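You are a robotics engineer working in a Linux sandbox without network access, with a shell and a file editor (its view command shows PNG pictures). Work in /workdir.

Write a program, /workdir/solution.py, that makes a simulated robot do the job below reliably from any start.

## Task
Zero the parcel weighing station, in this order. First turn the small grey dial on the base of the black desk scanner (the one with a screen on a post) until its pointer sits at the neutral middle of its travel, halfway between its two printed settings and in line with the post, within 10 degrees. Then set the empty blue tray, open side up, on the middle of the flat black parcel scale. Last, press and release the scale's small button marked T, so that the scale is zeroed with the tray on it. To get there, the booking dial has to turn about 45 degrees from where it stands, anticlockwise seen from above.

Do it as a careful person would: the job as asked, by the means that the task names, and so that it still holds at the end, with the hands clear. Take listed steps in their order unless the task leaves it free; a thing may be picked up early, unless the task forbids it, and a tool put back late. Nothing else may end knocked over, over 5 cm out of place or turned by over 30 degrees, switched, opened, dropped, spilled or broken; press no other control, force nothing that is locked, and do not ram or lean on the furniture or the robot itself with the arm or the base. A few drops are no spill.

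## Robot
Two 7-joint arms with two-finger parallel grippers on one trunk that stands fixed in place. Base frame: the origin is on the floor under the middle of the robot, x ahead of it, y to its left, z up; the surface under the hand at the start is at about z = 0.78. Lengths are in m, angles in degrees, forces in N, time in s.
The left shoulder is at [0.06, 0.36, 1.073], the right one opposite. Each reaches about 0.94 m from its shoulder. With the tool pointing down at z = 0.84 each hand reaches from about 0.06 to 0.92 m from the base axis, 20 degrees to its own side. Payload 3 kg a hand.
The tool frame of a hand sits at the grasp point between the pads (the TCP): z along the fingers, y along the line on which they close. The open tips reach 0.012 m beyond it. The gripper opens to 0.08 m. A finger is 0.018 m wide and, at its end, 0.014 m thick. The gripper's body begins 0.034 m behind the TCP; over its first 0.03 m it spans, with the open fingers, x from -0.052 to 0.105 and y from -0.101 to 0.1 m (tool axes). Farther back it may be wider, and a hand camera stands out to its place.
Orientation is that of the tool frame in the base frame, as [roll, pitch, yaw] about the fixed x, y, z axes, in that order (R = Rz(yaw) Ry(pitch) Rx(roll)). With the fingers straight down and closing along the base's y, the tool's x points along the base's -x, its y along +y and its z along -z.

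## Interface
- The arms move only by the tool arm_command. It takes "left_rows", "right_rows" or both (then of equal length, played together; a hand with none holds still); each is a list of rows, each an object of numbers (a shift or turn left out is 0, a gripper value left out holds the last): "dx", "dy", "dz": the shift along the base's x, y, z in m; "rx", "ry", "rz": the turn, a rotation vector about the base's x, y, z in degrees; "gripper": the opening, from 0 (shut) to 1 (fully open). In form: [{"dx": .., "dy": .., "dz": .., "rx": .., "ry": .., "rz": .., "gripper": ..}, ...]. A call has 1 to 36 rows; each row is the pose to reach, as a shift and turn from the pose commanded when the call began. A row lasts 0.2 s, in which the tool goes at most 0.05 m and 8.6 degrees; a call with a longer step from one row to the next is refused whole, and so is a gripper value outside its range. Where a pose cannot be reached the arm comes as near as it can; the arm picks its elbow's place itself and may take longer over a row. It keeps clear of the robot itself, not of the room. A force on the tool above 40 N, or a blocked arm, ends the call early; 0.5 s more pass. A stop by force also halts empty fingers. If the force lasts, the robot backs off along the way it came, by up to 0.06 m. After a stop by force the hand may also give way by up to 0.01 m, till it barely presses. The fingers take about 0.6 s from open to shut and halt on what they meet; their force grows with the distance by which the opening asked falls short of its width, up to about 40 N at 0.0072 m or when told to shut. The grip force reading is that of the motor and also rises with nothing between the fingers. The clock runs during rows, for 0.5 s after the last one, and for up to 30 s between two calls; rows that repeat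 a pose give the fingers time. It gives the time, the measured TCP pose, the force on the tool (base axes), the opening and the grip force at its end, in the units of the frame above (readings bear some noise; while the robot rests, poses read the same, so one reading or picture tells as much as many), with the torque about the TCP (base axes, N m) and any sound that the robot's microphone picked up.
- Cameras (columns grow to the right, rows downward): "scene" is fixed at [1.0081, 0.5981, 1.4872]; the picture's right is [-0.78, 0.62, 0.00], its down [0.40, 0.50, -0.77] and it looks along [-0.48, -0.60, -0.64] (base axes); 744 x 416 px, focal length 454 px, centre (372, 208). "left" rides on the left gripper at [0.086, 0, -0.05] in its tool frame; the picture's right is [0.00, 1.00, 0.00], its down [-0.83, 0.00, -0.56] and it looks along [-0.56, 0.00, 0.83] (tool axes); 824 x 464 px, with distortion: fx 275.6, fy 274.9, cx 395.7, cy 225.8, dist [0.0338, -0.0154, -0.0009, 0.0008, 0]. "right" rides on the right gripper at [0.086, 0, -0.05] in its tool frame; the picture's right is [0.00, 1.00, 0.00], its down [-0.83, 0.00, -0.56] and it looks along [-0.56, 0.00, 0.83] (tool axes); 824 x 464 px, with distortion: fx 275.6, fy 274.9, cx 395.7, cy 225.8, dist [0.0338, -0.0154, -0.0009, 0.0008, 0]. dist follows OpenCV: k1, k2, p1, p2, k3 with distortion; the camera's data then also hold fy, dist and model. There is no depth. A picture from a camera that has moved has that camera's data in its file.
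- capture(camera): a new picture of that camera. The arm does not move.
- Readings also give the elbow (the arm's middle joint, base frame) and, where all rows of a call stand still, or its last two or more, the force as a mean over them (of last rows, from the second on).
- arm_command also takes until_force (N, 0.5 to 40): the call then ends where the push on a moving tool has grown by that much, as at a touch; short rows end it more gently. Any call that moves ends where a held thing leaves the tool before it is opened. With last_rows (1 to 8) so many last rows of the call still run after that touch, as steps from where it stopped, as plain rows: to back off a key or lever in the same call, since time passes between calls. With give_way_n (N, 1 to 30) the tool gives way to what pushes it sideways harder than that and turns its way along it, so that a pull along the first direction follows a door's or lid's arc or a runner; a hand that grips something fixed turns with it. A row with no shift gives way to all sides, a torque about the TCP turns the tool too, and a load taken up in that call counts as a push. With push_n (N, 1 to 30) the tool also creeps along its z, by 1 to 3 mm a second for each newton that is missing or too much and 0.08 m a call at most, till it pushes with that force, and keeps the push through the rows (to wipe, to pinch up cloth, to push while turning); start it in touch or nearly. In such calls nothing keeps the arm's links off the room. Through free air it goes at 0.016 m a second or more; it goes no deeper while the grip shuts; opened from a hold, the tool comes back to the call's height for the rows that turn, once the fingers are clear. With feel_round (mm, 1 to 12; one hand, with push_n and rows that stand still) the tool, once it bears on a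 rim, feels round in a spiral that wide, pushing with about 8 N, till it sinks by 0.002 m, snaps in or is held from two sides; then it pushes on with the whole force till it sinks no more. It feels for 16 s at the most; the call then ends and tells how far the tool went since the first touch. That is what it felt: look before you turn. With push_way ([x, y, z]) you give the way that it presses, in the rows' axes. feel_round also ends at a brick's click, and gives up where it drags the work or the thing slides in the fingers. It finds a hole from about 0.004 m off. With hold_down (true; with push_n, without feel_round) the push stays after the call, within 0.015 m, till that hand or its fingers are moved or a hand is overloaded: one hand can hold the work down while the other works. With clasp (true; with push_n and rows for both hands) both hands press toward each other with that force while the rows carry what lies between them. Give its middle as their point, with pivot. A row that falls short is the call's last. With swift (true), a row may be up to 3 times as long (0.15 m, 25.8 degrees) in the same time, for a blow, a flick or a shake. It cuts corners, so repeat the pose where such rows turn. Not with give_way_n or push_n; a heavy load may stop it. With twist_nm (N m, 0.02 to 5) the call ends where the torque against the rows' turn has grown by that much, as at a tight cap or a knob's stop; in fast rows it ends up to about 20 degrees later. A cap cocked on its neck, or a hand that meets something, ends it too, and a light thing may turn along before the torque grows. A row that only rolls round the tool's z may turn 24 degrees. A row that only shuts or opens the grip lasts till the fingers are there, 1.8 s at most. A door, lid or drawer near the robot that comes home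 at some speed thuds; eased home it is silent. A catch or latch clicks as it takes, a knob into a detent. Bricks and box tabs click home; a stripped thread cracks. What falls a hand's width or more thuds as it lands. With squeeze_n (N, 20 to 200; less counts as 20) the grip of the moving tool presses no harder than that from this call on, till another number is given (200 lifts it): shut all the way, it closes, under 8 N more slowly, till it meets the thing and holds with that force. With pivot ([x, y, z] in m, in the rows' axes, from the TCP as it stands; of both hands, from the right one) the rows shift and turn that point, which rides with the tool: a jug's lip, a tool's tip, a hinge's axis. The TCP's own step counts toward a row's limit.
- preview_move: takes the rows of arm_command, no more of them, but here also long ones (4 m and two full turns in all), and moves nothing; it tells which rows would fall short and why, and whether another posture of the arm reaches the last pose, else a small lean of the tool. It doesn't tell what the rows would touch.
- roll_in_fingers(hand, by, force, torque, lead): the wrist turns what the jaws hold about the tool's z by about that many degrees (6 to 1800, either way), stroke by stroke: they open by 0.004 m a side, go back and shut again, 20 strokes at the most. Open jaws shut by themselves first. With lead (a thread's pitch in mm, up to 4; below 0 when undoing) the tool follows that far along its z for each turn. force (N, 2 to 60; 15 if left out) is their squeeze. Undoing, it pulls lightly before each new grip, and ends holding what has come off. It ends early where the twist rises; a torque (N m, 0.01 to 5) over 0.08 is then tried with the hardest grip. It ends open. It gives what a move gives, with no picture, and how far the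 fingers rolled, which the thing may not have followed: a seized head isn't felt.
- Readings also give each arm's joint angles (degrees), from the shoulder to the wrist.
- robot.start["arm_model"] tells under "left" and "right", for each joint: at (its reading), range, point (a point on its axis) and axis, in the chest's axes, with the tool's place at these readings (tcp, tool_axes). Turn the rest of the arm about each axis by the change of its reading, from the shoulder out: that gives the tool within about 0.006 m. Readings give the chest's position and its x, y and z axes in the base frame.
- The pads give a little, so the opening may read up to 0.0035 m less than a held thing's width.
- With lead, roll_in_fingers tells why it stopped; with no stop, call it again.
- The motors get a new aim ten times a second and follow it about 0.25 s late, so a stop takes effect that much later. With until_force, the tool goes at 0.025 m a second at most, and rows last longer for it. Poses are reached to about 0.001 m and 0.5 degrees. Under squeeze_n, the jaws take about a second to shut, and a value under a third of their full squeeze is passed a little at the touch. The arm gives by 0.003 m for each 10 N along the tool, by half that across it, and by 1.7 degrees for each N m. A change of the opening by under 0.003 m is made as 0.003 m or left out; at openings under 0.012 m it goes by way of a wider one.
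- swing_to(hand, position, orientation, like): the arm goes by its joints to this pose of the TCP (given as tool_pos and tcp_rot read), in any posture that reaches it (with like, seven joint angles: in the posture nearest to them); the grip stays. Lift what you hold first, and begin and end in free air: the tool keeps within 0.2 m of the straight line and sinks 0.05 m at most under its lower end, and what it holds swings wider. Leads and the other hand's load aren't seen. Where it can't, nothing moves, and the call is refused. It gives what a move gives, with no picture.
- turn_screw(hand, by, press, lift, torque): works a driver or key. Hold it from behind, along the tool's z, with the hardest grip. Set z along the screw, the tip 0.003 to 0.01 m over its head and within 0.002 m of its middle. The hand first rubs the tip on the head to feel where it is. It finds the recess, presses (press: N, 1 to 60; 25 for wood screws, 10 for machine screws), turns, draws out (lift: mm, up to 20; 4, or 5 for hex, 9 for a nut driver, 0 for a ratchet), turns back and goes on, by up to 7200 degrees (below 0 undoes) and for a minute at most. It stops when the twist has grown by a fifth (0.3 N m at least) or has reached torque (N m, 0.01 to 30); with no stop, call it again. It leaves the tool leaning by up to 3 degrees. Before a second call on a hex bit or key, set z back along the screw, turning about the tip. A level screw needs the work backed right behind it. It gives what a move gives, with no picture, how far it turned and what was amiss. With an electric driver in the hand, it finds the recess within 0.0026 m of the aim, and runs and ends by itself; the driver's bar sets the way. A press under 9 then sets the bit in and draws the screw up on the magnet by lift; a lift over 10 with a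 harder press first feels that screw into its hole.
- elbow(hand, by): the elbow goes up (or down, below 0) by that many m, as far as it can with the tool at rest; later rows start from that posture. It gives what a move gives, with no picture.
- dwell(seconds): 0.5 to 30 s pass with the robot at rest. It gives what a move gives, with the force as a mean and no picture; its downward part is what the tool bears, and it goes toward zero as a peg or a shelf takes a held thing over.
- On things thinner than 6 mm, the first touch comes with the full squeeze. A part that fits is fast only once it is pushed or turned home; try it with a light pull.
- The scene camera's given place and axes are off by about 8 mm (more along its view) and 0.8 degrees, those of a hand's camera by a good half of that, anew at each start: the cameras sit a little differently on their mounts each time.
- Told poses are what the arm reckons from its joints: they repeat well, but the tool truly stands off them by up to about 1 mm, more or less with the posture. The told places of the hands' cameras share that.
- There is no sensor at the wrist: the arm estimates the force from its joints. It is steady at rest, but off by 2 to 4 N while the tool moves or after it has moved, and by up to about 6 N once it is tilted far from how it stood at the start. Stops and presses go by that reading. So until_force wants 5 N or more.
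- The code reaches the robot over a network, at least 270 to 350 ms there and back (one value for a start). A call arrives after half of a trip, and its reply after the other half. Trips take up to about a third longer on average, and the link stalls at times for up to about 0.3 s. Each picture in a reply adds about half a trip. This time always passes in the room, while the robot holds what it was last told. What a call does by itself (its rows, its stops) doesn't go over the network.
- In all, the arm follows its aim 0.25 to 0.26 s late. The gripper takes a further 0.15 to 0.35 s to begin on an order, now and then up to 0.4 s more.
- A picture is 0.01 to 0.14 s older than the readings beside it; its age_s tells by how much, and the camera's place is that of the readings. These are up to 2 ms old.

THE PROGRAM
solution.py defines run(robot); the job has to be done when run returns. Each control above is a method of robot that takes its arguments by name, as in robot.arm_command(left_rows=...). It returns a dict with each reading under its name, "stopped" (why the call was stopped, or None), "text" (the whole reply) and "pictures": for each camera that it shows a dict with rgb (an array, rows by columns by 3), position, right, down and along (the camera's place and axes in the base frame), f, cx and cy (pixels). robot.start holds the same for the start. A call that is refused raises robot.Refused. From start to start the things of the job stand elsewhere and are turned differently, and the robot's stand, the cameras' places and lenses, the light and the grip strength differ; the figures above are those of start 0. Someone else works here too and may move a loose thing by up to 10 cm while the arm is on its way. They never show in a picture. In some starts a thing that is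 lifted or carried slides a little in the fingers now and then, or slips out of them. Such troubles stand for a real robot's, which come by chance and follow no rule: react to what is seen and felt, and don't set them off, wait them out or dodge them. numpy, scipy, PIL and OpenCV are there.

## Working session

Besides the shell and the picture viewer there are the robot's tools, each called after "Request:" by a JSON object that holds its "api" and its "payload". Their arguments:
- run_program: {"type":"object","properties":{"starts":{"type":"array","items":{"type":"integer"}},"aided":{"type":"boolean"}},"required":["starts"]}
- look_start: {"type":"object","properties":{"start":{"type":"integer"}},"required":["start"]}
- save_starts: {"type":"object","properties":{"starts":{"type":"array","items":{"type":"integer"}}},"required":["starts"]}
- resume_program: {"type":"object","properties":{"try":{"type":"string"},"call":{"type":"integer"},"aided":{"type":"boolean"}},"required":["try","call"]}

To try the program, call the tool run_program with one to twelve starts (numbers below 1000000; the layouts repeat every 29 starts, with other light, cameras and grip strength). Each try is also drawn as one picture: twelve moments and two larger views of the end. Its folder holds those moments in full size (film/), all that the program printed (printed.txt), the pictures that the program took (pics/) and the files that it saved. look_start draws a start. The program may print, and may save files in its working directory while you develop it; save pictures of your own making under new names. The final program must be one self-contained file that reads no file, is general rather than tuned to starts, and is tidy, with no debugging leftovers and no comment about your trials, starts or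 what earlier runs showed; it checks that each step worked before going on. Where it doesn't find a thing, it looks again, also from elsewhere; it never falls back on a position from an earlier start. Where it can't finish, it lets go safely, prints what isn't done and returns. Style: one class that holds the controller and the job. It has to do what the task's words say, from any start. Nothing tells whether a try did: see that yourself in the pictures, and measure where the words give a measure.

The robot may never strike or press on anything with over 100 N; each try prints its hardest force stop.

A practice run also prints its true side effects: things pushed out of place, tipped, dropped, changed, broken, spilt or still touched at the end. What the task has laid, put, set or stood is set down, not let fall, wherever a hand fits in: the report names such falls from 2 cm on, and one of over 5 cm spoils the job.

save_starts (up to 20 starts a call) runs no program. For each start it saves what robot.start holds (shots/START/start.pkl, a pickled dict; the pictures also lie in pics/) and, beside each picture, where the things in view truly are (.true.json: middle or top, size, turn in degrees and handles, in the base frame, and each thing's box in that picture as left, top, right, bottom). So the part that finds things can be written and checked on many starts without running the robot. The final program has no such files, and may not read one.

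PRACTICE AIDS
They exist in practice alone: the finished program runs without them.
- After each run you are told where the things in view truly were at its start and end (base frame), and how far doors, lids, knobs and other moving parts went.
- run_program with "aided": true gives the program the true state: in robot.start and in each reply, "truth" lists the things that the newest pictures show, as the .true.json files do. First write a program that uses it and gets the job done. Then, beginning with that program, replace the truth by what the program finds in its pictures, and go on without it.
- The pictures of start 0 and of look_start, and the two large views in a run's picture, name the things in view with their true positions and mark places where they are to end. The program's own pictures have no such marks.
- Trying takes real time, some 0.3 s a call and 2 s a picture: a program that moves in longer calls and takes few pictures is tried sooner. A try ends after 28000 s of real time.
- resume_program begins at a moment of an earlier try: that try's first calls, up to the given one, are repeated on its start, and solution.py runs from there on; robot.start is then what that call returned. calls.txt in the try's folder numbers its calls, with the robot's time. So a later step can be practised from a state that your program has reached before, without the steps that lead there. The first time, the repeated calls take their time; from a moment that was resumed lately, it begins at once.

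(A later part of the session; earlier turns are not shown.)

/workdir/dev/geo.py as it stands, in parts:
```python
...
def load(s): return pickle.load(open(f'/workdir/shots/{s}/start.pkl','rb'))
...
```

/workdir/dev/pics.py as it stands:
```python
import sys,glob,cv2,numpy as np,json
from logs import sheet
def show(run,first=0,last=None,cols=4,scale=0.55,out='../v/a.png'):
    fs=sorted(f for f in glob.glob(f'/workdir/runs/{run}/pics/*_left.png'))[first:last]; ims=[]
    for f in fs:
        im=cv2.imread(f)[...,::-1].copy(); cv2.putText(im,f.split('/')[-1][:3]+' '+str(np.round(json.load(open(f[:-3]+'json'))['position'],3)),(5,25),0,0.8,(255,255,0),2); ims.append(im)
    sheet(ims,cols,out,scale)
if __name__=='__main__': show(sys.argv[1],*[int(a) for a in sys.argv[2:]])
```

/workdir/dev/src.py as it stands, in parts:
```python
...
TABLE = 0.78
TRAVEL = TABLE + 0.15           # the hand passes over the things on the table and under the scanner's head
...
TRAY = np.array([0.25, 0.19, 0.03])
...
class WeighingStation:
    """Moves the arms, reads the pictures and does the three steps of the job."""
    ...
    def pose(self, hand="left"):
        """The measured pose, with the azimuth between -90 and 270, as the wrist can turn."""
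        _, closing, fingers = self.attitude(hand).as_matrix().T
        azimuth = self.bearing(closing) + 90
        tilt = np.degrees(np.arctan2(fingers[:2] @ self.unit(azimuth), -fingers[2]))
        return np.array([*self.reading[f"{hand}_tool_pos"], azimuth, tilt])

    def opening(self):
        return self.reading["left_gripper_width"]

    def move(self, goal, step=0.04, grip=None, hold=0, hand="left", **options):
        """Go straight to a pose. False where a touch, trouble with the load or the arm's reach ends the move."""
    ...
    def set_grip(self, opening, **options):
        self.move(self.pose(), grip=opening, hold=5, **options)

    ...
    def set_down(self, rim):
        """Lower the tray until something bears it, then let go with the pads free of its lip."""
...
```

View /workdir/runs/016_start480021/film.png

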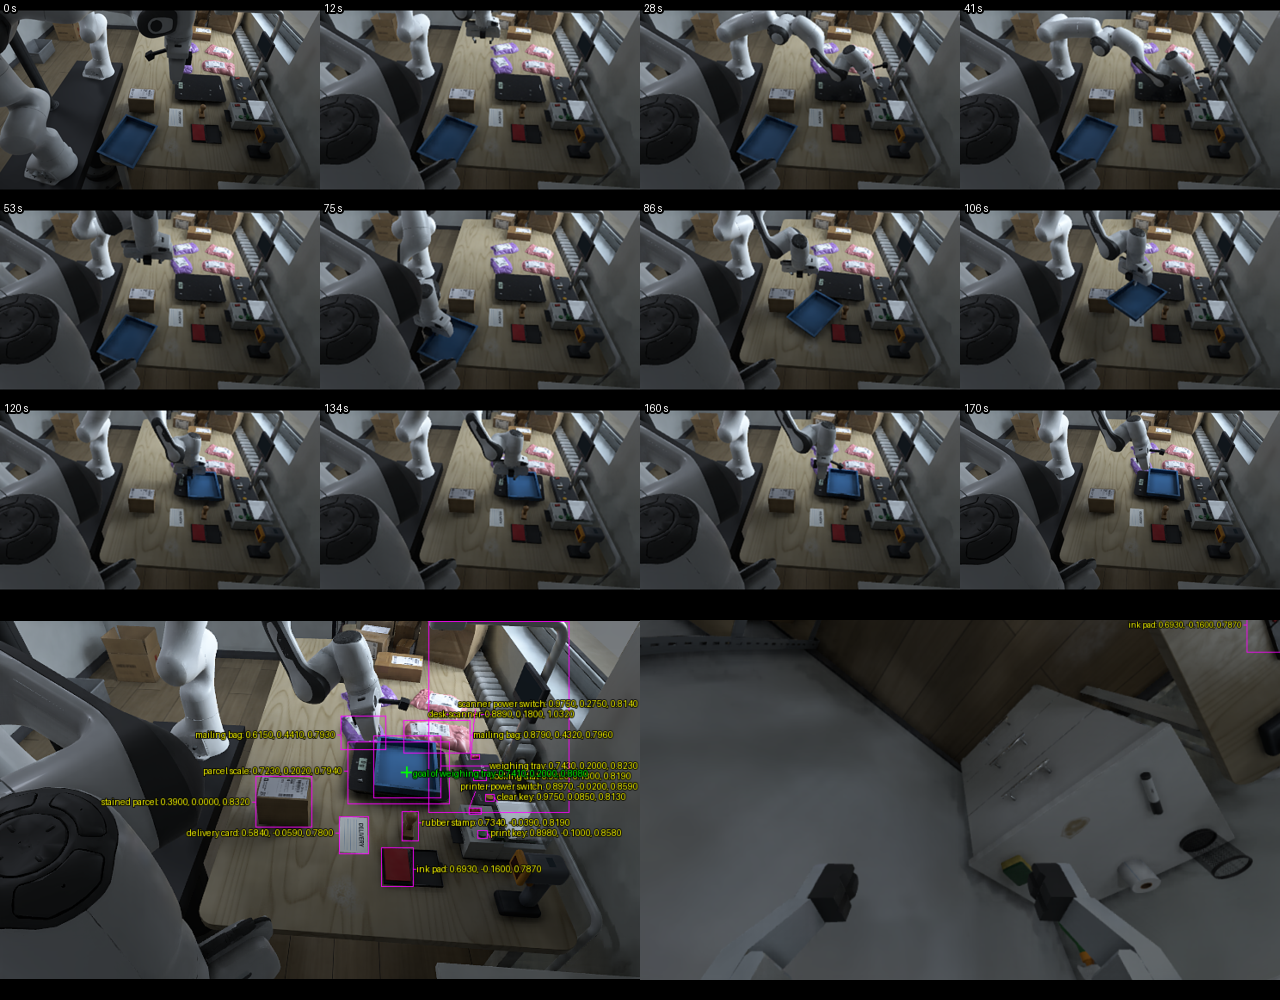

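```bash
cd /workdir && cat runs/016_start480021/calls.txt | sed -n 36,92p | tr '\n' ';' ; ls runs/016_start480021/film runs/016_start480021/pics | tr '\n' ' '; cd dev; cat trace.txt; cat drop.txt; cat mk.sh; python -c "
from pics import show
show('016_start480021',11,23,cols=3,scale=0.55,out='../v/a.png')
"
```

```text
36 60.9 s capture;37 63.4 s arm_command;38 65.2 s arm_command;39 69.5 s arm_command;40 69.8 s capture;41 72.8 s arm_command;42 74.9 s arm_command;43 76.5 s arm_command;44 78.5 s arm_command;45 81.2 s arm_command;46 84.5 s arm_command;47 86.3 s arm_command;48 88.1 s arm_command;49 88.4 s capture;50 90.9 s arm_command;51 93.1 s arm_command;52 97.4 s arm_command;53 97.7 s capture;54 100.7 s arm_command;55 102.7 s arm_command;56 104.3 s arm_command;57 106.3 s arm_command;58 108.5 s arm_command;59 110.5 s arm_command;60 112.7 s arm_command;61 114.5 s arm_command;62 118.0 s arm_command;63 120.0 s arm_command;64 121.6 s arm_command;65 122.9 s arm_command;66 126.5 s arm_command;67 126.8 s capture;68 131.1 s arm_command;69 134.3 s arm_command;70 134.6 s capture;71 137.6 s arm_command;72 139.6 s arm_command;73 141.2 s arm_command;74 142.3 s arm_command;75 143.7 s arm_command;76 144.7 s arm_command;77 148.0 s arm_command;78 150.8 s arm_command;79 152.5 s arm_command;80 153.7 s arm_command;81 157.3 s arm_command;82 157.6 s capture;83 160.0 s arm_command;84 161.2 s arm_command;85 161.5 s capture;86 164.8 s arm_command;87 166.2 s arm_command;88 167.5 s arm_command;89 169.1 s arm_command;90 169.4 s capture;runs/016_start480021/film: 00_0s.png 01_12s.png 02_28s.png 03_41s.png 04_53s.png 05_75s.png 06_86s.png 07_106s.png 08_120s.png 09_134s.png 10_160s.png 11_170s.png  runs/016_start480021/pics: 000_left.json 000_left.png 000_right.json 000_right.png 000_scene.json 000_scene.png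 004_left.json 004_left.png 010_left.json 010_left.png 013_left.json 013_left.png 018_left.json 018_left.png 020_left.json 020_left.png 031_left.json 031_left.png 035_left.json 035_left.png 039_left.json 039_left.png 041_left.json 041_left.png 043_left.json 043_left.png 046_left.json 046_left.png 051_left.json 051_left.png 063_left.json 063_left.png 068_left.json 068_left.png 087_left.json 087_left.png 091_left.json 091_left.png 105_left.json 105_left.png 109_left.json 109_left.png 115_left.json 115_left.png 

class _Trace:
    def __init__(s, robot):
        s.r = robot; s.start = robot.start; s.Refused = robot.Refused; s.f = open("trace.txt", "w"); s.n = 0
    def __getattr__(s, name):
        def call(**kw):
            L = getattr(s.r, name)(**kw); s.n += 1
            tr = [t for t in L.get("truth", []) if t["name"] == "weighing tray"]
            tr = [(t["centre"], t["yaw"], t["tilt"], t["foot_top_z"]) for t in tr]
            if name == "capture":
                print(s.n, "capture", tr, file=s.f, flush=True)
            else:
                extra = [l for l in L["text"].split("\n") if l and not l.startswith(("left", "right", "t:", "chest"))]
                print(s.n, L["t"], L["left_tool_pos"], L["left_tcp_rot"], "F", L["left_wrist_force"], "T", L["left_torque"], "w", L["left_gripper_width"],
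                      "q", [round(q) for q in L["left_joint angles"]], L["stopped"], extra, tr, file=s.f, flush=True)
            return L
        return call


def run(robot):
    WeighingStation(_Trace(robot)).run()


_choose = WeighingStation.choose_grip
def _choose_grip(self, tray):
    grip = _choose(self, tray)
    print(f"Tray at {tray.centre.round(3)} {tray.yaw:.0f}, grip {grip.azimuth:.0f} {grip.offset} {grip.cost:.2f} obst {len(self.obstacles)}")
    np.save("obst.npy", self.obstacles)
    return grip
WeighingStation.choose_grip = _choose_grip


_move = WeighingStation.move
def _dropping(self, goal, **kw):
    if self.holding and not getattr(self, "dropped", False):
        self.legs = getattr(self, "legs", 0) + 1
        leg, part = DROPS[int(round(self.robot.start["right_tool_pos"][0] * 1e4)) % len(DROPS)]
        if self.legs == leg:
            self.dropped = True
            _move(self, self.pose() + part * (np.array(goal) - self.pose()), **kw)
            print("DROP", leg, part, self.pose().round(3))
            self.holding = False
            _move(self, self.pose(), grip=0.25, hold=4)
            _move(self, self.pose(), grip=0, hold=4)
            return False
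    return _move(self, goal, **kw)
WeighingStation.move = _dropping
DROPS = [(2, 1.0), (3, 0.6), (4, 0.3), (4, 0.7), (4, 1.0), (5, 0.5), (5, 0.9)]
#!/bin/sh
cd /workdir; if [ "$1" = t ]; then cat dev/src.py dev/trace.txt > solution.py; else cp dev/src.py solution.py; fi; python -c "import solution"
```

View /workdir/v/a.png

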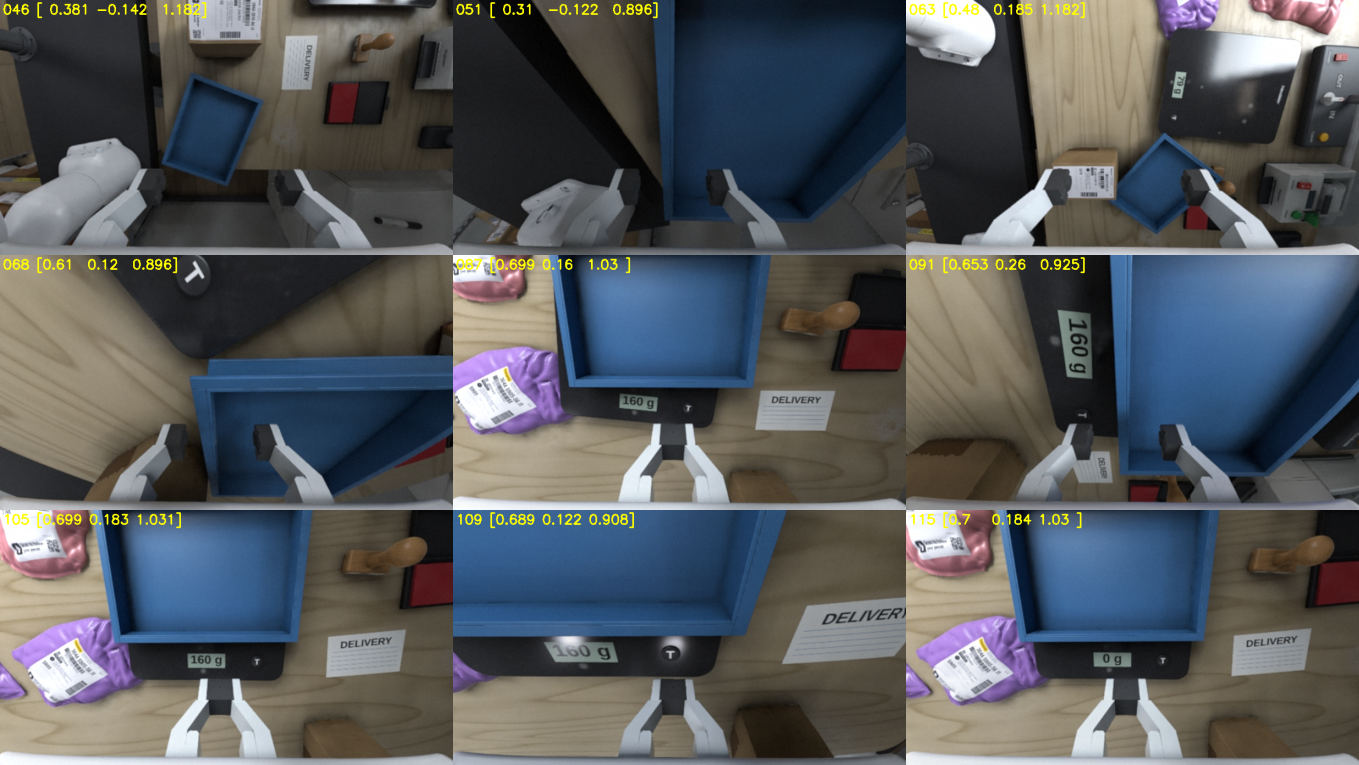

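```bash
cd /workdir && cp solution.py dev/src_v2.py && sh dev/mk.sh t && tail -3 solution.py
```

```text
    np.save("obst.npy", self.obstacles)
    return grip
WeighingStation.choose_grip = _choose_grip
```

Request:
{"api": "run_program", "payload": {"starts": [480021], "aided": true}}

```text
start 480021: the program ran to its end; ended at 113 s after 62 calls; force stops 0; side effects: none; picture: runs/017_start480021/film.png
truly, at the start (base frame, m): booking dial middle [0.965, 0.18, 0.819], turned to 45.0 degrees (shut -45.0, open 45.0); weighing tray middle [0.357, -0.234, 0.795], turned 69.0 degrees; parcel scale pan top [0.738, 0.18, 0.808], turned -90.0 degrees; parcel scale tare button middle [0.605, 0.099, 0.809], slid to -0.0 (shut 0.0, open 0.002); mailing bag middle [0.615, 0.441, 0.793], turned -164.0 degrees; delivery card middle [0.58, -0.06, 0.78], turned -90.0 degrees; ink pad middle [0.693, -0.16, 0.787], turned -90.0 degrees; stained parcel middle [0.39, 0.0, 0.832], turned -90.0 degrees; rubber stamp middle [0.72, -0.03, 0.819], turned -90.0 degrees; ink pad lid middle [0.766, -0.16, 0.784], turned to 178.0 degrees (shut 0.0, open 178.0); parcel scale middle [0.72, 0.18, 0.794], turned -90.0 degrees
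truly, at the end (base frame, m): booking dial middle [0.965, 0.18, 0.819], turned to 1.2 degrees (shut -45.0, open 45.0); weighing tray middle [0.74, 0.177, 0.823], turned 90.0 degrees; parcel scale pan top [0.738, 0.18, 0.808], turned -90.0 degrees; parcel scale tare button middle [0.605, 0.099, 0.809], slid to -0.0 (shut 0.0, open 0.002); parcel scale middle [0.72, 0.18, 0.794], turned -90.0 degrees; rubber stamp middle [0.72, -0.03, 0.819], turned -90.0 degrees; delivery card middle [0.58, -0.06, 0.78], turned -90.0 degrees; stained parcel middle [0.39, 0.0, 0.832], turned -90.0 degrees; mailing bag middle [0.615, 0.441, 0.793], turned -164.0 degrees; printer power switch middle [0.897, -0.02, 0.859], turned to -12.0 degrees (shut -12.0, open 12.0); desk scanner middle [0.889, 0.18, 1.032], turned -90.0 degrees; ink pad middle [0.693, -0.16, 0.787], turned -90.0 degrees; clear key middle [0.975, 0.085, 0.813], slid to -0.0 (shut 0.0, open 0.003); print key middle [0.898, -0.1, 0.858], slid to -0.0 (shut 0.0, open 0.003); ink pad lid middle [0.766, -0.16, 0.784], turned to 178.0 degrees (shut 0.0, open 178.0); scanner power switch middle [0.975, 0.275, 0.814], turned to -12.0 degrees (shut -12.0, open 12.0)
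truly, parts that move: booking dial turns from -45 (shut) to 45 (open) degrees: 45 at the start, 0.1 to 45 on the way, 1.2 at the end; parcel scale tare button slides from 0 (shut) to 2 (open) mm: -0 at the start, -0 to 1.4 on the way, -0 at the end; ink pad lid turns from 0 (shut) to 178 (open) degrees: 178 at the start, 178 to 178 on the way, 178 at the end; printer power switch turns from -12 (shut) to 12 (open) degrees: -12 at the start, -12 to -12 on the way, -12 at the end; scanner power switch turns from -12 (shut) to 12 (open) degrees: -12 at the start, -12 to -12 on the way, -12 at the end; clear key slides from 0 (shut) to 3 (open) mm: -0 at the start, -0 to -0 on the way, -0 at the end; print key slides from 0 (shut) to 3 (open) mm: -0 at the start, -0 to -0 on the way, -0 at the end; printer lid latch slides from 0 (shut) to 6 (open) mm: -0 at the start, -0 to -0 on the way, -0 at the end
The dial's pointer is -1.2 degrees from its middle.
Tray at [ 0.36  -0.232] 69, grip 69 [0.    0.086] -0.02 obst 3886
The tray is 3 mm from the middle of the scale, and the display reads 0 g.
```

```bash
cd /workdir && sh dev/mk.sh && md5sum solution.py && ls -d runs/017* && sed -n 40,58p runs/017_start480021/trace.txt | cut -c1-420
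```

```text
ce6668360277584e22be720b333c4884  solution.py
runs/017_start480021
40 capture [([0.357, -0.234, 0.795], 69.0, 0, [0.78, 0.81])]
41 72.0 [0.2792, -0.2021, 0.7976] [-179.9, -0.1, 69.2] F [-0.9, 0.5, -0.3] T [0.0, -0.05, 0.03] w 0.048 q [63, 34, 6, 115, -6, 32, -38] None [] [([0.357, -0.234, 0.795], 69.0, 0, [0.78, 0.81])]
42 74.0 [0.2788, -0.202, 0.7976] [180.0, -0.1, 69.2] F [-0.7, 0.5, -0.2] T [-0.12, -0.05, 0.05] w 0.0026 q [63, 34, 6, 115, -6, 32, -38] None [] [([0.358, -0.235, 0.795], 69.0, 0, [0.78, 0.81])]
43 75.8 [0.2797, -0.2015, 0.8226] [180.0, 0.1, 69.2] F [-1.3, -0.4, -2.2] T [0.0, 0.08, -0.15] w 0.0026 q [62, 31, 6, 115, -6, 34, -38] None [] [([0.359, -0.234, 0.82], 69.0, 0, [0.804, 0.836])]
44 78.0 [0.2782, -0.2022, 0.9303] [179.9, -0.1, 69.7] F [-0.1, 0.3, -2.0] T [0.07, 0.16, -0.15] w 0.0026 q [61, 19, 9, 115, -4, 46, -39] None [] [([0.358, -0.234, 0.927], 70.0, 0, [0.912, 0.943])]
45 80.7 [0.4944, -0.1823, 0.9299] [-179.8, 0.1, 90.0] F [-1.3, 0.4, -1.5] T [-0.12, -0.02, -0.04] w 0.0026 q [51, 34, 1, 91, 0, 55, -39] None [] [([0.58, -0.185, 0.927], 90.0, 0, [0.911, 0.943])]
46 84.1 [0.4928, 0.1298, 0.9296] [179.9, -0.2, 90.3] F [0.1, -0.1, -0.9] T [0.07, 0.12, -0.15] w 0.0026 q [33, 3, -5, 138, 0, 39, -62] None [] [([0.579, 0.128, 0.927], 90.0, 0, [0.911, 0.942])]
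47 86.3 [0.6538, 0.1791, 0.9298] [179.9, 0.3, 90.3] F [0.8, 1.4, -0.5] T [-0.14, 0.23, -0.08] w 0.0026 q [28, 22, -11, 111, 6, 48, -77] None [] [([0.74, 0.177, 0.927], 90.0, 0, [0.911, 0.943])]
48 88.2 [0.6534, 0.1792, 0.868] [-179.8, -0.3, 90.2] F [0.5, 0.0, -1.1] T [-0.1, 0.21, -0.14] w 0.0026 q [27, 28, -10, 112, 7, 41, -77] None [] [([0.739, 0.177, 0.865], 90.0, 0, [0.849, 0.881])]
49 91.7 [0.6538, 0.1787, 0.8256] [179.8, -0.2, 90.2] F [-0.7, 0.4, 0.1] T [-0.27, 0.1, -0.01] w 0.0026 q [26, 33, -9, 111, 8, 36, -78] stopped in row 12 (left hand): the force on the tool changed by as much as was asked; the commanded pose now lies on the row's line, as far along as the tool got ["stopped in row 12 (left hand): the force on the tool changed by as much as was asked; the commanded pose now lies on the 
50 93.7 [0.6538, 0.1797, 0.8257] [179.8, -0.2, 90.2] F [-0.8, 0.8, -0.4] T [-0.04, -0.07, 0.0] w 0.0403 q [26, 33, -9, 111, 8, 36, -78] None [] [([0.74, 0.177, 0.823], 90.0, 0, [0.808, 0.838])]
51 95.3 [0.6529, 0.1794, 0.8753] [-179.7, -0.1, 90.2] F [-0.9, 0.6, 0.7] T [0.0, -0.07, -0.06] w 0.0403 q [26, 28, -9, 112, 6, 42, -77] None [] [([0.74, 0.177, 0.823], 90.0, 0, [0.808, 0.838])]
52 96.5 [0.6525, 0.1798, 0.9301] [179.9, -0.2, 90.2] F [-0.1, 0.5, -0.3] T [-0.08, 0.0, -0.12] w 0.0403 q [26, 22, -10, 111, 4, 48, -76] None [] [([0.74, 0.177, 0.823], 90.0, 0, [0.808, 0.838])]
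53 100.2 [0.6371, 0.1593, 0.9505] [-179.7, -22.2, -0.2] F [1.0, -0.1, 0.3] T [-0.01, 0.28, -0.16] w 0.0 q [20, 13, -1, 128, -22, 19, -142] None [] [([0.74, 0.177, 0.823], 90.0, 0, [0.808, 0.838])]
54 capture [([0.74, 0.177, 0.823], 90.0, 0, [0.808, 0.838])]
55 102.7 [0.6058, 0.0973, 0.9297] [179.7, 0.2, 0.1] F [0.7, 0.4, -0.6] T [-0.07, 0.06, -0.09] w 0.0 q [20, 20, 6, 114, -2, 46, -153] None [] [([0.74, 0.177, 0.823], 90.0, 0, [0.808, 0.838])]
56 104.0 [0.606, 0.098, 0.8566] [-179.7, 0.2, 0.1] F [0.4, 0.4, 1.6] T [-0.03, -0.02, -0.03] w 0.0 q [20, 27, 6, 115, -5, 38, -151] None [] [([0.74, 0.177, 0.823], 90.0, 0, [0.808, 0.838])]
57 capture [([0.74, 0.177, 0.823], 90.0, 0, [0.808, 0.838])]
58 107.7 [0.6069, 0.0982, 0.8213] [179.8, -0.2, 0.1] F [-0.7, -0.2, 2.2] T [0.07, -0.01, -0.06] w 0.0 q [20, 31, 6, 115, -5, 34, -151] stopped in row 12 (left hand): the force on the tool changed by as much as was asked; the commanded pose now lies on the row's line, as far along as the tool got ['heard: click', "stopped in row 12 (left hand): the force on the tool changed by as much as was asked; the commanded pose 
```

```bash
cd /workdir && cat > dev/probe.py <<'EOF'
def run(robot):
    L = robot.start
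    print({k: L[k] for k in ("t", "left_tool_pos", "left_tcp_rot", "left_wrist_force", "left_torque", "left_gripper_width", "left_grip_force", "stopped")})
    print([l for l in L["text"].split("\n") if l and not l.startswith(("left", "right", "t:", "chest"))])
    for cam in ("left", "scene"):
        L = robot.capture(camera=cam)
    print([(t["name"], t["centre"], t["yaw"], t.get("tilt"), t.get("foot_top_z")) for t in L["truth"] if t["name"] in ("weighing tray", "parcel scale", "rubber stamp")])
EOF
cp dev/probe.py solution.py
```

```text
(no output)
```

Request:
{"api": "resume_program", "payload": {"try": "016_start480021", "call": 45, "aided": true}}

```text
start 480021: the program ran to its end; ended at 82 s after 2 calls; force stops 0; side effects: weigh tray tipped; weigh tray is still touched; weigh tray doesn't lie flat; picture: runs/018_start480021/film.png
truly, at the start (base frame, m): booking dial middle [0.965, 0.18, 0.819], turned to 45.0 degrees (shut -45.0, open 45.0); weighing tray middle [0.357, -0.234, 0.795], turned 69.0 degrees; parcel scale pan top [0.738, 0.18, 0.808], turned -90.0 degrees; parcel scale tare button middle [0.605, 0.099, 0.809], slid to -0.0 (shut 0.0, open 0.002); mailing bag middle [0.615, 0.441, 0.793], turned -164.0 degrees; delivery card middle [0.58, -0.06, 0.78], turned -90.0 degrees; ink pad middle [0.693, -0.16, 0.787], turned -90.0 degrees; stained parcel middle [0.39, 0.0, 0.832], turned -90.0 degrees; rubber stamp middle [0.72, -0.03, 0.819], turned -90.0 degrees; ink pad lid middle [0.766, -0.16, 0.784], turned to 178.0 degrees (shut 0.0, open 178.0); parcel scale middle [0.72, 0.18, 0.794], turned -90.0 degrees
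truly, at the end (base frame, m): booking dial middle [0.965, 0.18, 0.819], turned to 0.6 degrees (shut -45.0, open 45.0); weighing tray middle [0.548, -0.181, 0.853], turned 90.0 degrees; parcel scale pan top [0.738, 0.18, 0.808], turned -90.0 degrees; delivery card middle [0.584, -0.059, 0.78], turned -90.0 degrees; stained parcel middle [0.39, 0.0, 0.832], turned -90.0 degrees; ink pad middle [0.693, -0.16, 0.787], turned -90.0 degrees; rubber stamp middle [0.72, -0.03, 0.819], turned -90.0 degrees; ink pad lid middle [0.766, -0.16, 0.784], turned to 178.0 degrees (shut 0.0, open 178.0); print key middle [0.898, -0.1, 0.858], slid to -0.0 (shut 0.0, open 0.003); printer power switch middle [0.897, -0.02, 0.859], turned to -12.0 degrees (shut -12.0, open 12.0); parcel scale middle [0.72, 0.18, 0.794], turned -90.0 degrees
truly, parts that move: booking dial turns from -45 (shut) to 45 (open) degrees: 45 at the start, 0.6 to 45 on the way, 0.6 at the end; parcel scale tare button slides from 0 (shut) to 2 (open) mm: -0 at the start, -0 to -0 on the way, -0 at the end; ink pad lid turns from 0 (shut) to 178 (open) degrees: 178 at the start, 178 to 178 on the way, 178 at the end; printer power switch turns from -12 (shut) to 12 (open) degrees: -12 at the start, -12 to -12 on the way, -12 at the end; scanner power switch turns from -12 (shut) to 12 (open) degrees: -12 at the start, -12 to -12 on the way, -12 at the end; clear key slides from 0 (shut) to 3 (open) mm: -0 at the start, -0 to -0 on the way, -0 at the end; print key slides from 0 (shut) to 3 (open) mm: -0 at the start, -0 to -0 on the way, -0 at the end; printer lid latch slides from 0 (shut) to 6 (open) mm: -0 at the start, -0 to -0 on the way, -0 at the end
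{'t': 81.2, 'left_tool_pos': [0.4946, -0.1813, 0.9314], 'left_tcp_rot': [179.5, -0.2, 90.3], 'left_wrist_force': [0.9, 1.0, 1.2], 'left_torque': [-0.27, 0.0, 0.03], 'left_gripper_width': 0.0083, 'left_grip_force': 29.1, 'stopped': None}
[]
[('weighing tray', [0.548, -0.181, 0.853], 90.0, 45, [0.774, 0.931]), ('rubber stamp', [0.72, -0.03, 0.819], -90.0, 0, [0.78, 0.858]), ('parcel scale', [0.72, 0.18, 0.794], -90.0, 0, [0.78, 0.808])]
```

Request:
{"api": "resume_program", "payload": {"try": "016_start480021", "call": 46, "aided": true}}

```text
start 480021: the program ran to its end; ended at 86 s after 2 calls; force stops 0; side effects: weigh tray is still touched; picture: runs/019_start480021/film.png
truly, at the start (base frame, m): booking dial middle [0.965, 0.18, 0.819], turned to 45.0 degrees (shut -45.0, open 45.0); weighing tray middle [0.357, -0.234, 0.795], turned 69.0 degrees; parcel scale pan top [0.738, 0.18, 0.808], turned -90.0 degrees; parcel scale tare button middle [0.605, 0.099, 0.809], slid to -0.0 (shut 0.0, open 0.002); mailing bag middle [0.615, 0.441, 0.793], turned -164.0 degrees; delivery card middle [0.58, -0.06, 0.78], turned -90.0 degrees; ink pad middle [0.693, -0.16, 0.787], turned -90.0 degrees; stained parcel middle [0.39, 0.0, 0.832], turned -90.0 degrees; rubber stamp middle [0.72, -0.03, 0.819], turned -90.0 degrees; ink pad lid middle [0.766, -0.16, 0.784], turned to 178.0 degrees (shut 0.0, open 178.0); parcel scale middle [0.72, 0.18, 0.794], turned -90.0 degrees
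truly, at the end (base frame, m): booking dial middle [0.965, 0.18, 0.819], turned to 0.6 degrees (shut -45.0, open 45.0); weighing tray middle [0.579, 0.126, 0.925], turned 90.0 degrees; parcel scale pan top [0.738, 0.18, 0.808], turned -90.0 degrees; parcel scale tare button middle [0.605, 0.099, 0.809], slid to -0.0 (shut 0.0, open 0.002); stained parcel middle [0.39, 0.0, 0.832], turned -90.0 degrees; delivery card middle [0.58, -0.06, 0.78], turned -90.0 degrees; parcel scale middle [0.72, 0.18, 0.794], turned -90.0 degrees; rubber stamp middle [0.72, -0.03, 0.819], turned -90.0 degrees; mailing bag middle [0.615, 0.441, 0.793], turned -164.0 degrees; ink pad middle [0.693, -0.16, 0.787], turned -90.0 degrees; ink pad lid middle [0.766, -0.16, 0.784], turned to 178.0 degrees (shut 0.0, open 178.0); printer power switch middle [0.897, -0.02, 0.859], turned to -12.0 degrees (shut -12.0, open 12.0)
truly, parts that move: booking dial turns from -45 (shut) to 45 (open) degrees: 45 at the start, 0.6 to 45 on the way, 0.6 at the end; parcel scale tare button slides from 0 (shut) to 2 (open) mm: -0 at the start, -0 to -0 on the way, -0 at the end; ink pad lid turns from 0 (shut) to 178 (open) degrees: 178 at the start, 178 to 178 on the way, 178 at the end; print key slides from 0 (shut) to 3 (open) mm: -0 at the start, -0 to -0 on the way, -0 at the end; printer power switch turns from -12 (shut) to 12 (open) degrees: -12 at the start, -12 to -12 on the way, -12 at the end; printer lid latch slides from 0 (shut) to 6 (open) mm: -0 at the start, -0 to -0 on the way, -0 at the end
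{'t': 84.6, 'left_tool_pos': [0.4933, 0.1294, 0.9284], 'left_tcp_rot': [-179.6, 0.0, 90.3], 'left_wrist_force': [0.2, 0.2, -2.2], 'left_torque': [0.0, 0.23, -0.08], 'left_gripper_width': 0.0026, 'left_grip_force': 29.1, 'stopped': None}
[]
[('weighing tray', [0.579, 0.126, 0.925], 90.0, 1, [0.909, 0.941]), ('parcel scale', [0.72, 0.18, 0.794], -90.0, 0, [0.78, 0.808]), ('rubber stamp', [0.72, -0.03, 0.819], -90.0, 0, [0.78, 0.858])]
```

Request:
{"api": "resume_program", "payload": {"try": "016_start480021", "call": 47, "aided": true}}

```text
start 480021: the program ran to its end; ended at 87 s after 2 calls; force stops 0; side effects: weigh tray was dropped, not set down; weigh tray doesn't lie flat; picture: runs/020_start480021/film.png
truly, at the start (base frame, m): booking dial middle [0.965, 0.18, 0.819], turned to 45.0 degrees (shut -45.0, open 45.0); weighing tray middle [0.357, -0.234, 0.795], turned 69.0 degrees; parcel scale pan top [0.738, 0.18, 0.808], turned -90.0 degrees; parcel scale tare button middle [0.605, 0.099, 0.809], slid to -0.0 (shut 0.0, open 0.002); mailing bag middle [0.615, 0.441, 0.793], turned -164.0 degrees; delivery card middle [0.58, -0.06, 0.78], turned -90.0 degrees; ink pad middle [0.693, -0.16, 0.787], turned -90.0 degrees; stained parcel middle [0.39, 0.0, 0.832], turned -90.0 degrees; rubber stamp middle [0.72, -0.03, 0.819], turned -90.0 degrees; ink pad lid middle [0.766, -0.16, 0.784], turned to 178.0 degrees (shut 0.0, open 178.0); parcel scale middle [0.72, 0.18, 0.794], turned -90.0 degrees
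truly, at the end (base frame, m): booking dial middle [0.965, 0.18, 0.819], turned to 0.6 degrees (shut -45.0, open 45.0); weighing tray middle [0.544, 0.127, 0.817], turned 99.0 degrees; parcel scale pan top [0.738, 0.18, 0.808], turned -90.0 degrees; stained parcel middle [0.39, 0.0, 0.832], turned -90.0 degrees; delivery card middle [0.58, -0.06, 0.78], turned -90.0 degrees; parcel scale middle [0.72, 0.18, 0.794], turned -90.0 degrees; rubber stamp middle [0.72, -0.03, 0.819], turned -90.0 degrees; mailing bag middle [0.615, 0.441, 0.793], turned -164.0 degrees; ink pad middle [0.693, -0.16, 0.787], turned -90.0 degrees; ink pad lid middle [0.766, -0.16, 0.784], turned to 178.0 degrees (shut 0.0, open 178.0); printer power switch middle [0.897, -0.02, 0.859], turned to -12.0 degrees (shut -12.0, open 12.0)
truly, parts that move: booking dial turns from -45 (shut) to 45 (open) degrees: 45 at the start, 0.6 to 45 on the way, 0.6 at the end; parcel scale tare button slides from 0 (shut) to 2 (open) mm: -0 at the start, -0 to -0 on the way, -0 at the end; ink pad lid turns from 0 (shut) to 178 (open) degrees: 178 at the start, 178 to 178 on the way, 178 at the end; print key slides from 0 (shut) to 3 (open) mm: -0 at the start, -0 to -0 on the way, -0 at the end; printer power switch turns from -12 (shut) to 12 (open) degrees: -12 at the start, -12 to -12 on the way, -12 at the end; printer lid latch slides from 0 (shut) to 6 (open) mm: -0 at the start, -0 to -0 on the way, -0 at the end
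{'t': 86.3, 'left_tool_pos': [0.4803, 0.1298, 0.9313], 'left_tcp_rot': [179.8, -23.8, 90.2], 'left_wrist_force': [1.8, 2.1, 1.2], 'left_torque': [-0.14, 0.34, 0.01], 'left_gripper_width': 0.08, 'left_grip_force': 0.0, 'stopped': None}
[]
[('weighing tray', [0.544, 0.127, 0.817], 99.0, 13, [0.778, 0.857]), ('parcel scale', [0.72, 0.18, 0.794], -90.0, 0, [0.78, 0.808]), ('rubber stamp', [0.72, -0.03, 0.819], -90.0, 0, [0.78, 0.858])]
```

```bash
cd /workdir && sh dev/mk.sh && md5sum solution.py
```

```text
ce6668360277584e22be720b333c4884  solution.py
```

```bash
cd /workdir && python - <<'EOF'
import glob,re,ast
for f in sorted(glob.glob('runs/*/trace.txt')):
    rows=[]
    for l in open(f):
        m=re.match(r'(\d+) ([\d.]+) (\[.*?\]) (\[.*?\]) F (\[.*?\]) T (\[.*?\]) w ([\d.]+) .* (\[\(\[.*\)\])\s*$',l)
        if not m: continue
        tr=ast.literal_eval(m[8])[0]; w=float(m[7]); p=ast.literal_eval(m[3])
        if 0.001<w<0.014 and tr[0][2]>0.80 and tr[2]>=3 and abs(p[0]-tr[0][0])<0.15 and abs(p[1]-tr[0][1])<0.15:
            rows.append((int(m[1]),round(p[2],3),w,tr[2],tr[3]))
    if rows: print(f.split('/')[1],rows)
EOF
ls runs | wc -l; ls runs/*/trace.txt | wc -l
```

```text
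009_start17 [(50, 0.929, 0.0029, 3, [0.899, 0.938]), (53, 0.93, 0.0029, 3, [0.9, 0.939])]
009_start23 [(42, 0.929, 0.0079, 18, [0.849, 0.938]), (43, 0.93, 0.0077, 18, [0.852, 0.938]), (44, 0.93, 0.0077, 18, [0.85, 0.939]), (45, 0.929, 0.0077, 18, [0.85, 0.938]), (46, 0.869, 0.0055, 10, [0.813, 0.877])]
011_start32 [(43, 0.824, 0.0029, 3, [0.795, 0.834]), (46, 0.929, 0.0029, 3, [0.9, 0.939])]
012_start11 [(73, 0.826, 0.0101, 12, [0.779, 0.859]), (94, 0.827, 0.0103, 11, [0.779, 0.858]), (115, 0.826, 0.0101, 11, [0.779, 0.856])]
013_start11 [(65, 0.827, 0.0022, 11, [0.779, 0.857]), (66, 0.852, 0.0022, 12, [0.8, 0.882]), (67, 0.93, 0.0022, 11, [0.881, 0.96]), (68, 0.929, 0.0022, 11, [0.879, 0.959]), (69, 0.93, 0.0022, 12, [0.881, 0.96]), (70, 0.93, 0.0022, 11, [0.881, 0.96]), (71, 0.868, 0.0022, 12, [0.817, 0.898])]
013_start14 [(65, 0.81, 0.0026, 5, [0.781, 0.832]), (66, 0.833, 0.0026, 4, [0.801, 0.853]), (67, 0.93, 0.0023, 4, [0.902, 0.95]), (68, 0.929, 0.0023, 4, [0.901, 0.95]), (69, 0.93, 0.0023, 5, [0.9, 0.951]), (70, 0.93, 0.0023, 4, [0.9, 0.95]), (71, 0.868, 0.0023, 4, [0.84, 0.888])]
013_start25 [(58, 0.821, 0.0035, 8, [0.783, 0.856]), (59, 0.842, 0.0023, 7, [0.798, 0.86]), (60, 0.93, 0.0023, 6, [0.892, 0.947]), (61, 0.93, 0.0023, 6, [0.89, 0.948]), (62, 0.929, 0.0023, 6, [0.89, 0.947]), (63, 0.931, 0.0023, 6, [0.891, 0.948]), (64, 0.868, 0.0023, 6, [0.828, 0.886])]
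013_start4 [(65, 0.81, 0.0129, 17, [0.779, 0.864]), (67, 0.929, 0.0096, 3, [0.89, 0.93]), (70, 0.931, 0.0096, 3, [0.893, 0.932]), (71, 0.868, 0.0096, 3, [0.829, 0.869])]
96
37
```

```bash
cd /workdir && ls runs/018_start480021/pics && python - <<'EOF'
import cv2,glob,numpy as np
fs=sorted(glob.glob('runs/018_start480021/pics/*.png'))
ims=[cv2.resize(cv2.imread(f),(744,416)) for f in fs if 'right' not in f][-2:]
cv2.imwrite('v/a.png',np.hstack(ims))
EOF
```

```text
060_left.json
060_left.png
061_scene.json
061_scene.png
```

View /workdir/v/a.png

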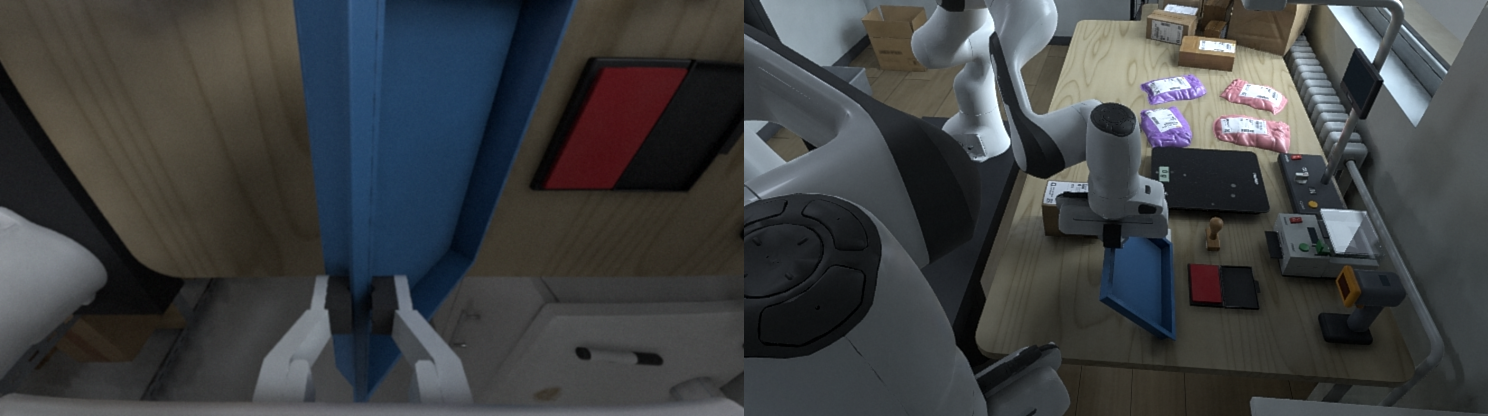

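```bash
cd /workdir && cat > dev/hang.txt <<'EOF'


def run(robot):
    T = _Trace(robot)
    T.start = dict(robot.start, pictures=robot.capture(camera="left")["pictures"])
    s = WeighingStation(T)
    s.scale = SimpleNamespace(display=np.array([0.605, 0.18]), button=np.array([0.605, 0.099]), heading=0.0, pan=np.array([0.738, 0.18]), zero=False)
    s.holding = True
    print("opening", s.opening())
    s.set_down(TABLE + TRAY[2])
    T.capture(camera="scene")
EOF
cat dev/src.py dev/trace.txt dev/hang.txt > solution.py
```

```text
(no output)
```

Request:
{"api": "resume_program", "payload": {"try": "016_start480021", "call": 45, "aided": true}}

```text
start 480021: the program ran to its end; ended at 95 s after 6 calls; force stops 0; side effects: none; picture: runs/021_start480021/film.png
truly, at the start (base frame, m): booking dial middle [0.965, 0.18, 0.819], turned to 45.0 degrees (shut -45.0, open 45.0); weighing tray middle [0.357, -0.234, 0.795], turned 69.0 degrees; parcel scale pan top [0.738, 0.18, 0.808], turned -90.0 degrees; parcel scale tare button middle [0.605, 0.099, 0.809], slid to -0.0 (shut 0.0, open 0.002); mailing bag middle [0.615, 0.441, 0.793], turned -164.0 degrees; delivery card middle [0.58, -0.06, 0.78], turned -90.0 degrees; ink pad middle [0.693, -0.16, 0.787], turned -90.0 degrees; stained parcel middle [0.39, 0.0, 0.832], turned -90.0 degrees; rubber stamp middle [0.72, -0.03, 0.819], turned -90.0 degrees; ink pad lid middle [0.766, -0.16, 0.784], turned to 178.0 degrees (shut 0.0, open 178.0); parcel scale middle [0.72, 0.18, 0.794], turned -90.0 degrees
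truly, at the end (base frame, m): booking dial middle [0.965, 0.18, 0.819], turned to 0.6 degrees (shut -45.0, open 45.0); weighing tray middle [0.591, -0.183, 0.802], turned 91.0 degrees; parcel scale pan top [0.738, 0.18, 0.808], turned -90.0 degrees; parcel scale tare button middle [0.605, 0.099, 0.809], slid to -0.0 (shut 0.0, open 0.002); delivery card middle [0.58, -0.06, 0.78], turned -90.0 degrees; ink pad middle [0.694, -0.16, 0.787], turned -90.0 degrees; stained parcel middle [0.39, 0.0, 0.832], turned -90.0 degrees; rubber stamp middle [0.72, -0.03, 0.819], turned -90.0 degrees; ink pad lid middle [0.766, -0.16, 0.784], turned to 178.0 degrees (shut 0.0, open 178.0); print key middle [0.898, -0.1, 0.858], slid to -0.0 (shut 0.0, open 0.003); parcel scale middle [0.72, 0.18, 0.794], turned -90.0 degrees; printer power switch middle [0.897, -0.02, 0.859], turned to -12.0 degrees (shut -12.0, open 12.0); printer lid latch middle [0.933, -0.105, 0.864], slid to -0.0 (shut 0.0, open 0.006)
truly, parts that move: booking dial turns from -45 (shut) to 45 (open) degrees: 45 at the start, 0.6 to 45 on the way, 0.6 at the end; parcel scale tare button slides from 0 (shut) to 2 (open) mm: -0 at the start, -0 to -0 on the way, -0 at the end; ink pad lid turns from 0 (shut) to 178 (open) degrees: 178 at the start, 178 to 178 on the way, 178 at the end; print key slides from 0 (shut) to 3 (open) mm: -0 at the start, -0 to -0 on the way, -0 at the end; printer power switch turns from -12 (shut) to 12 (open) degrees: -12 at the start, -12 to -12 on the way, -12 at the end; printer lid latch slides from 0 (shut) to 6 (open) mm: -0 at the start, -0 to -0 on the way, -0 at the end
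opening 0.0026
```

```bash
cd /workdir && sh dev/mk.sh && cat > dev/tr.py <<'EOF'
import sys,re
for l in open(f'/workdir/runs/{sys.argv[1]}/trace.txt').readlines()[int(sys.argv[2]) if len(sys.argv)>2 else 0:int(sys.argv[3]) if len(sys.argv)>3 else None]:
    l=re.sub(r' q \[.*?\]','',l); l=re.sub(r' T \[.*?\]','',l); l=re.sub(r'(stopped in row \d+)[^\[]*',r'\1 ',l,1); l=re.sub(r'"stopped in row[^"]*"','',l)
    print(l.strip()[:260])
EOF
python dev/tr.py 021_start480021
```

```text
1 85.9 [0.4947, -0.181, 0.8616] [180.0, 0.0, 90.3] F [0.2, 1.1, -0.7] w 0.0026 None [] [([0.581, -0.183, 0.859], 90.0, 0, [0.844, 0.875])]
2 90.5 [0.4951, -0.1813, 0.7981] [178.5, 0.0, 90.3] F [-0.9, 1.1, 1.9] w 0.0029 stopped in row 17 [] [([0.581, -0.184, 0.802], 90.0, 4, [0.781, 0.824])]
3 92.5 [0.4946, -0.1808, 0.7974] [-178.5, 0.2, 90.4] F [-0.8, 2.1, 2.0] w 0.0397 None [] [([0.591, -0.183, 0.802], 91.0, 5, [0.779, 0.825])]
4 94.1 [0.4947, -0.1809, 0.8462] [-179.8, 0.1, 90.4] F [1.2, -0.5, -0.5] w 0.0397 None [] [([0.591, -0.183, 0.802], 91.0, 5, [0.779, 0.825])]
5 capture [([0.591, -0.183, 0.802], 91.0, 5, [0.779, 0.825])]/workdir/dev/tr.py:3: DeprecationWarning: 'count' is passed as positional argument
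  l=re.sub(r' q \[.*?\]','',l); l=re.sub(r' T \[.*?\]','',l); l=re.sub(r'(stopped in row \d+)[^\[]*',r'\1 ',l,1); l=re.sub(r'"stopped in row[^"]*"','',l)
```

```bash
cd /workdir && sed -i "s/r'\\\\1 ',l,1)/r'\\\\1 ',l,count=1)/" dev/tr.py && python - <<'EOF'
import json,glob
f=sorted(glob.glob('/workdir/shots/13/**/*scene*.true.json',recursive=True))[0]
d=json.load(open(f)); d=d if isinstance(d,list) else d.get('things',d)
for t in d:
    if t['name'] in ('parcel scale','stained parcel','rubber stamp','ink pad','weighing tray','delivery card'): print(t['name'],t.get('centre'),t.get('size'),t.get('yaw'))
EOF
cat > dev/hang.txt <<'EOF'


def run(robot):
    T = _Trace(robot)
    s = WeighingStation(T)
    p = s.pose()
    s.move((p[0], p[1], 0.81 + 0.0075, p[3], 0), step=0.005)
    s.set_grip(0)
    s.holding = True
    s.move((p[0], p[1], 0.85, p[3], 0), step=0.008)
    s.move((p[0], p[1], TRAVEL, p[3], 0), step=0.02)
    s.move((0.4944, -0.182, TRAVEL, 90, 0), step=0.025)
    T.capture(camera="scene")
    s.set_down(TABLE + TRAY[2])
    T.capture(camera="scene")
EOF
cat dev/src.py dev/trace.txt dev/hang.txt > solution.py
```

```text
weighing tray [0.357, -0.234, 0.795] [0.25, 0.19, 0.03] 69.0
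parcel scale [0.72, 0.18, 0.794] [0.25, 0.3, 0.028] -90.0
ink pad [0.693, -0.16, 0.787] [0.11, 0.071, 0.013] -90.0
rubber stamp [0.72, -0.03, 0.819] [0.062, 0.032, 0.078] -90.0
delivery card [0.58, -0.06, 0.78] [0.127, 0.076, 0.0] -90.0
```

Request:
{"api": "resume_program", "payload": {"try": "017_start480021", "call": 40, "aided": true}}

```text
start 480021: the program ran to its end; ended at 94 s after 12 calls; force stops 0; side effects: docket was pushed out of place; picture: runs/022_start480021/film.png
truly, at the start (base frame, m): booking dial middle [0.965, 0.18, 0.819], turned to 45.0 degrees (shut -45.0, open 45.0); weighing tray middle [0.357, -0.234, 0.795], turned 69.0 degrees; parcel scale pan top [0.738, 0.18, 0.808], turned -90.0 degrees; parcel scale tare button middle [0.605, 0.099, 0.809], slid to -0.0 (shut 0.0, open 0.002); mailing bag middle [0.615, 0.441, 0.793], turned -164.0 degrees; delivery card middle [0.58, -0.06, 0.78], turned -90.0 degrees; ink pad middle [0.693, -0.16, 0.787], turned -90.0 degrees; stained parcel middle [0.39, 0.0, 0.832], turned -90.0 degrees; rubber stamp middle [0.72, -0.03, 0.819], turned -90.0 degrees; ink pad lid middle [0.766, -0.16, 0.784], turned to 178.0 degrees (shut 0.0, open 178.0); parcel scale middle [0.72, 0.18, 0.794], turned -90.0 degrees
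truly, at the end (base frame, m): booking dial middle [0.965, 0.18, 0.819], turned to 1.2 degrees (shut -45.0, open 45.0); weighing tray middle [0.585, -0.184, 0.795], turned 90.0 degrees; parcel scale pan top [0.738, 0.18, 0.808], turned -90.0 degrees; parcel scale tare button middle [0.605, 0.099, 0.809], slid to -0.0 (shut 0.0, open 0.002); stained parcel middle [0.39, 0.0, 0.832], turned -90.0 degrees; ink pad middle [0.708, -0.16, 0.787], turned -90.0 degrees; delivery card middle [0.641, -0.004, 0.78], turned -31.0 degrees; rubber stamp middle [0.731, -0.026, 0.819], turned -84.0 degrees; ink pad lid middle [0.781, -0.159, 0.784], turned to 178.0 degrees (shut 0.0, open 178.0); print key middle [0.898, -0.1, 0.858], slid to -0.0 (shut 0.0, open 0.003); parcel scale middle [0.72, 0.18, 0.794], turned -90.0 degrees; printer power switch middle [0.897, -0.02, 0.859], turned to -12.0 degrees (shut -12.0, open 12.0); printer lid latch middle [0.933, -0.105, 0.864], slid to -0.0 (shut 0.0, open 0.006)
truly, parts that move: booking dial turns from -45 (shut) to 45 (open) degrees: 45 at the start, 0.1 to 45 on the way, 1.2 at the end; parcel scale tare button slides from 0 (shut) to 2 (open) mm: -0 at the start, -0 to -0 on the way, -0 at the end; ink pad lid turns from 0 (shut) to 178 (open) degrees: 178 at the start, 178 to 178 on the way, 178 at the end; printer power switch turns from -12 (shut) to 12 (open) degrees: -12 at the start, -12 to -12 on the way, -12 at the end; scanner power switch turns from -12 (shut) to 12 (open) degrees: -12 at the start, -12 to -12 on the way, -12 at the end; clear key slides from 0 (shut) to 3 (open) mm: -0 at the start, -0 to -0 on the way, -0 at the end; print key slides from 0 (shut) to 3 (open) mm: -0 at the start, -0 to -0 on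 the way, -0 at the end; printer lid latch slides from 0 (shut) to 6 (open) mm: -0 at the start, -0 to -0 on the way, -0 at the end
```

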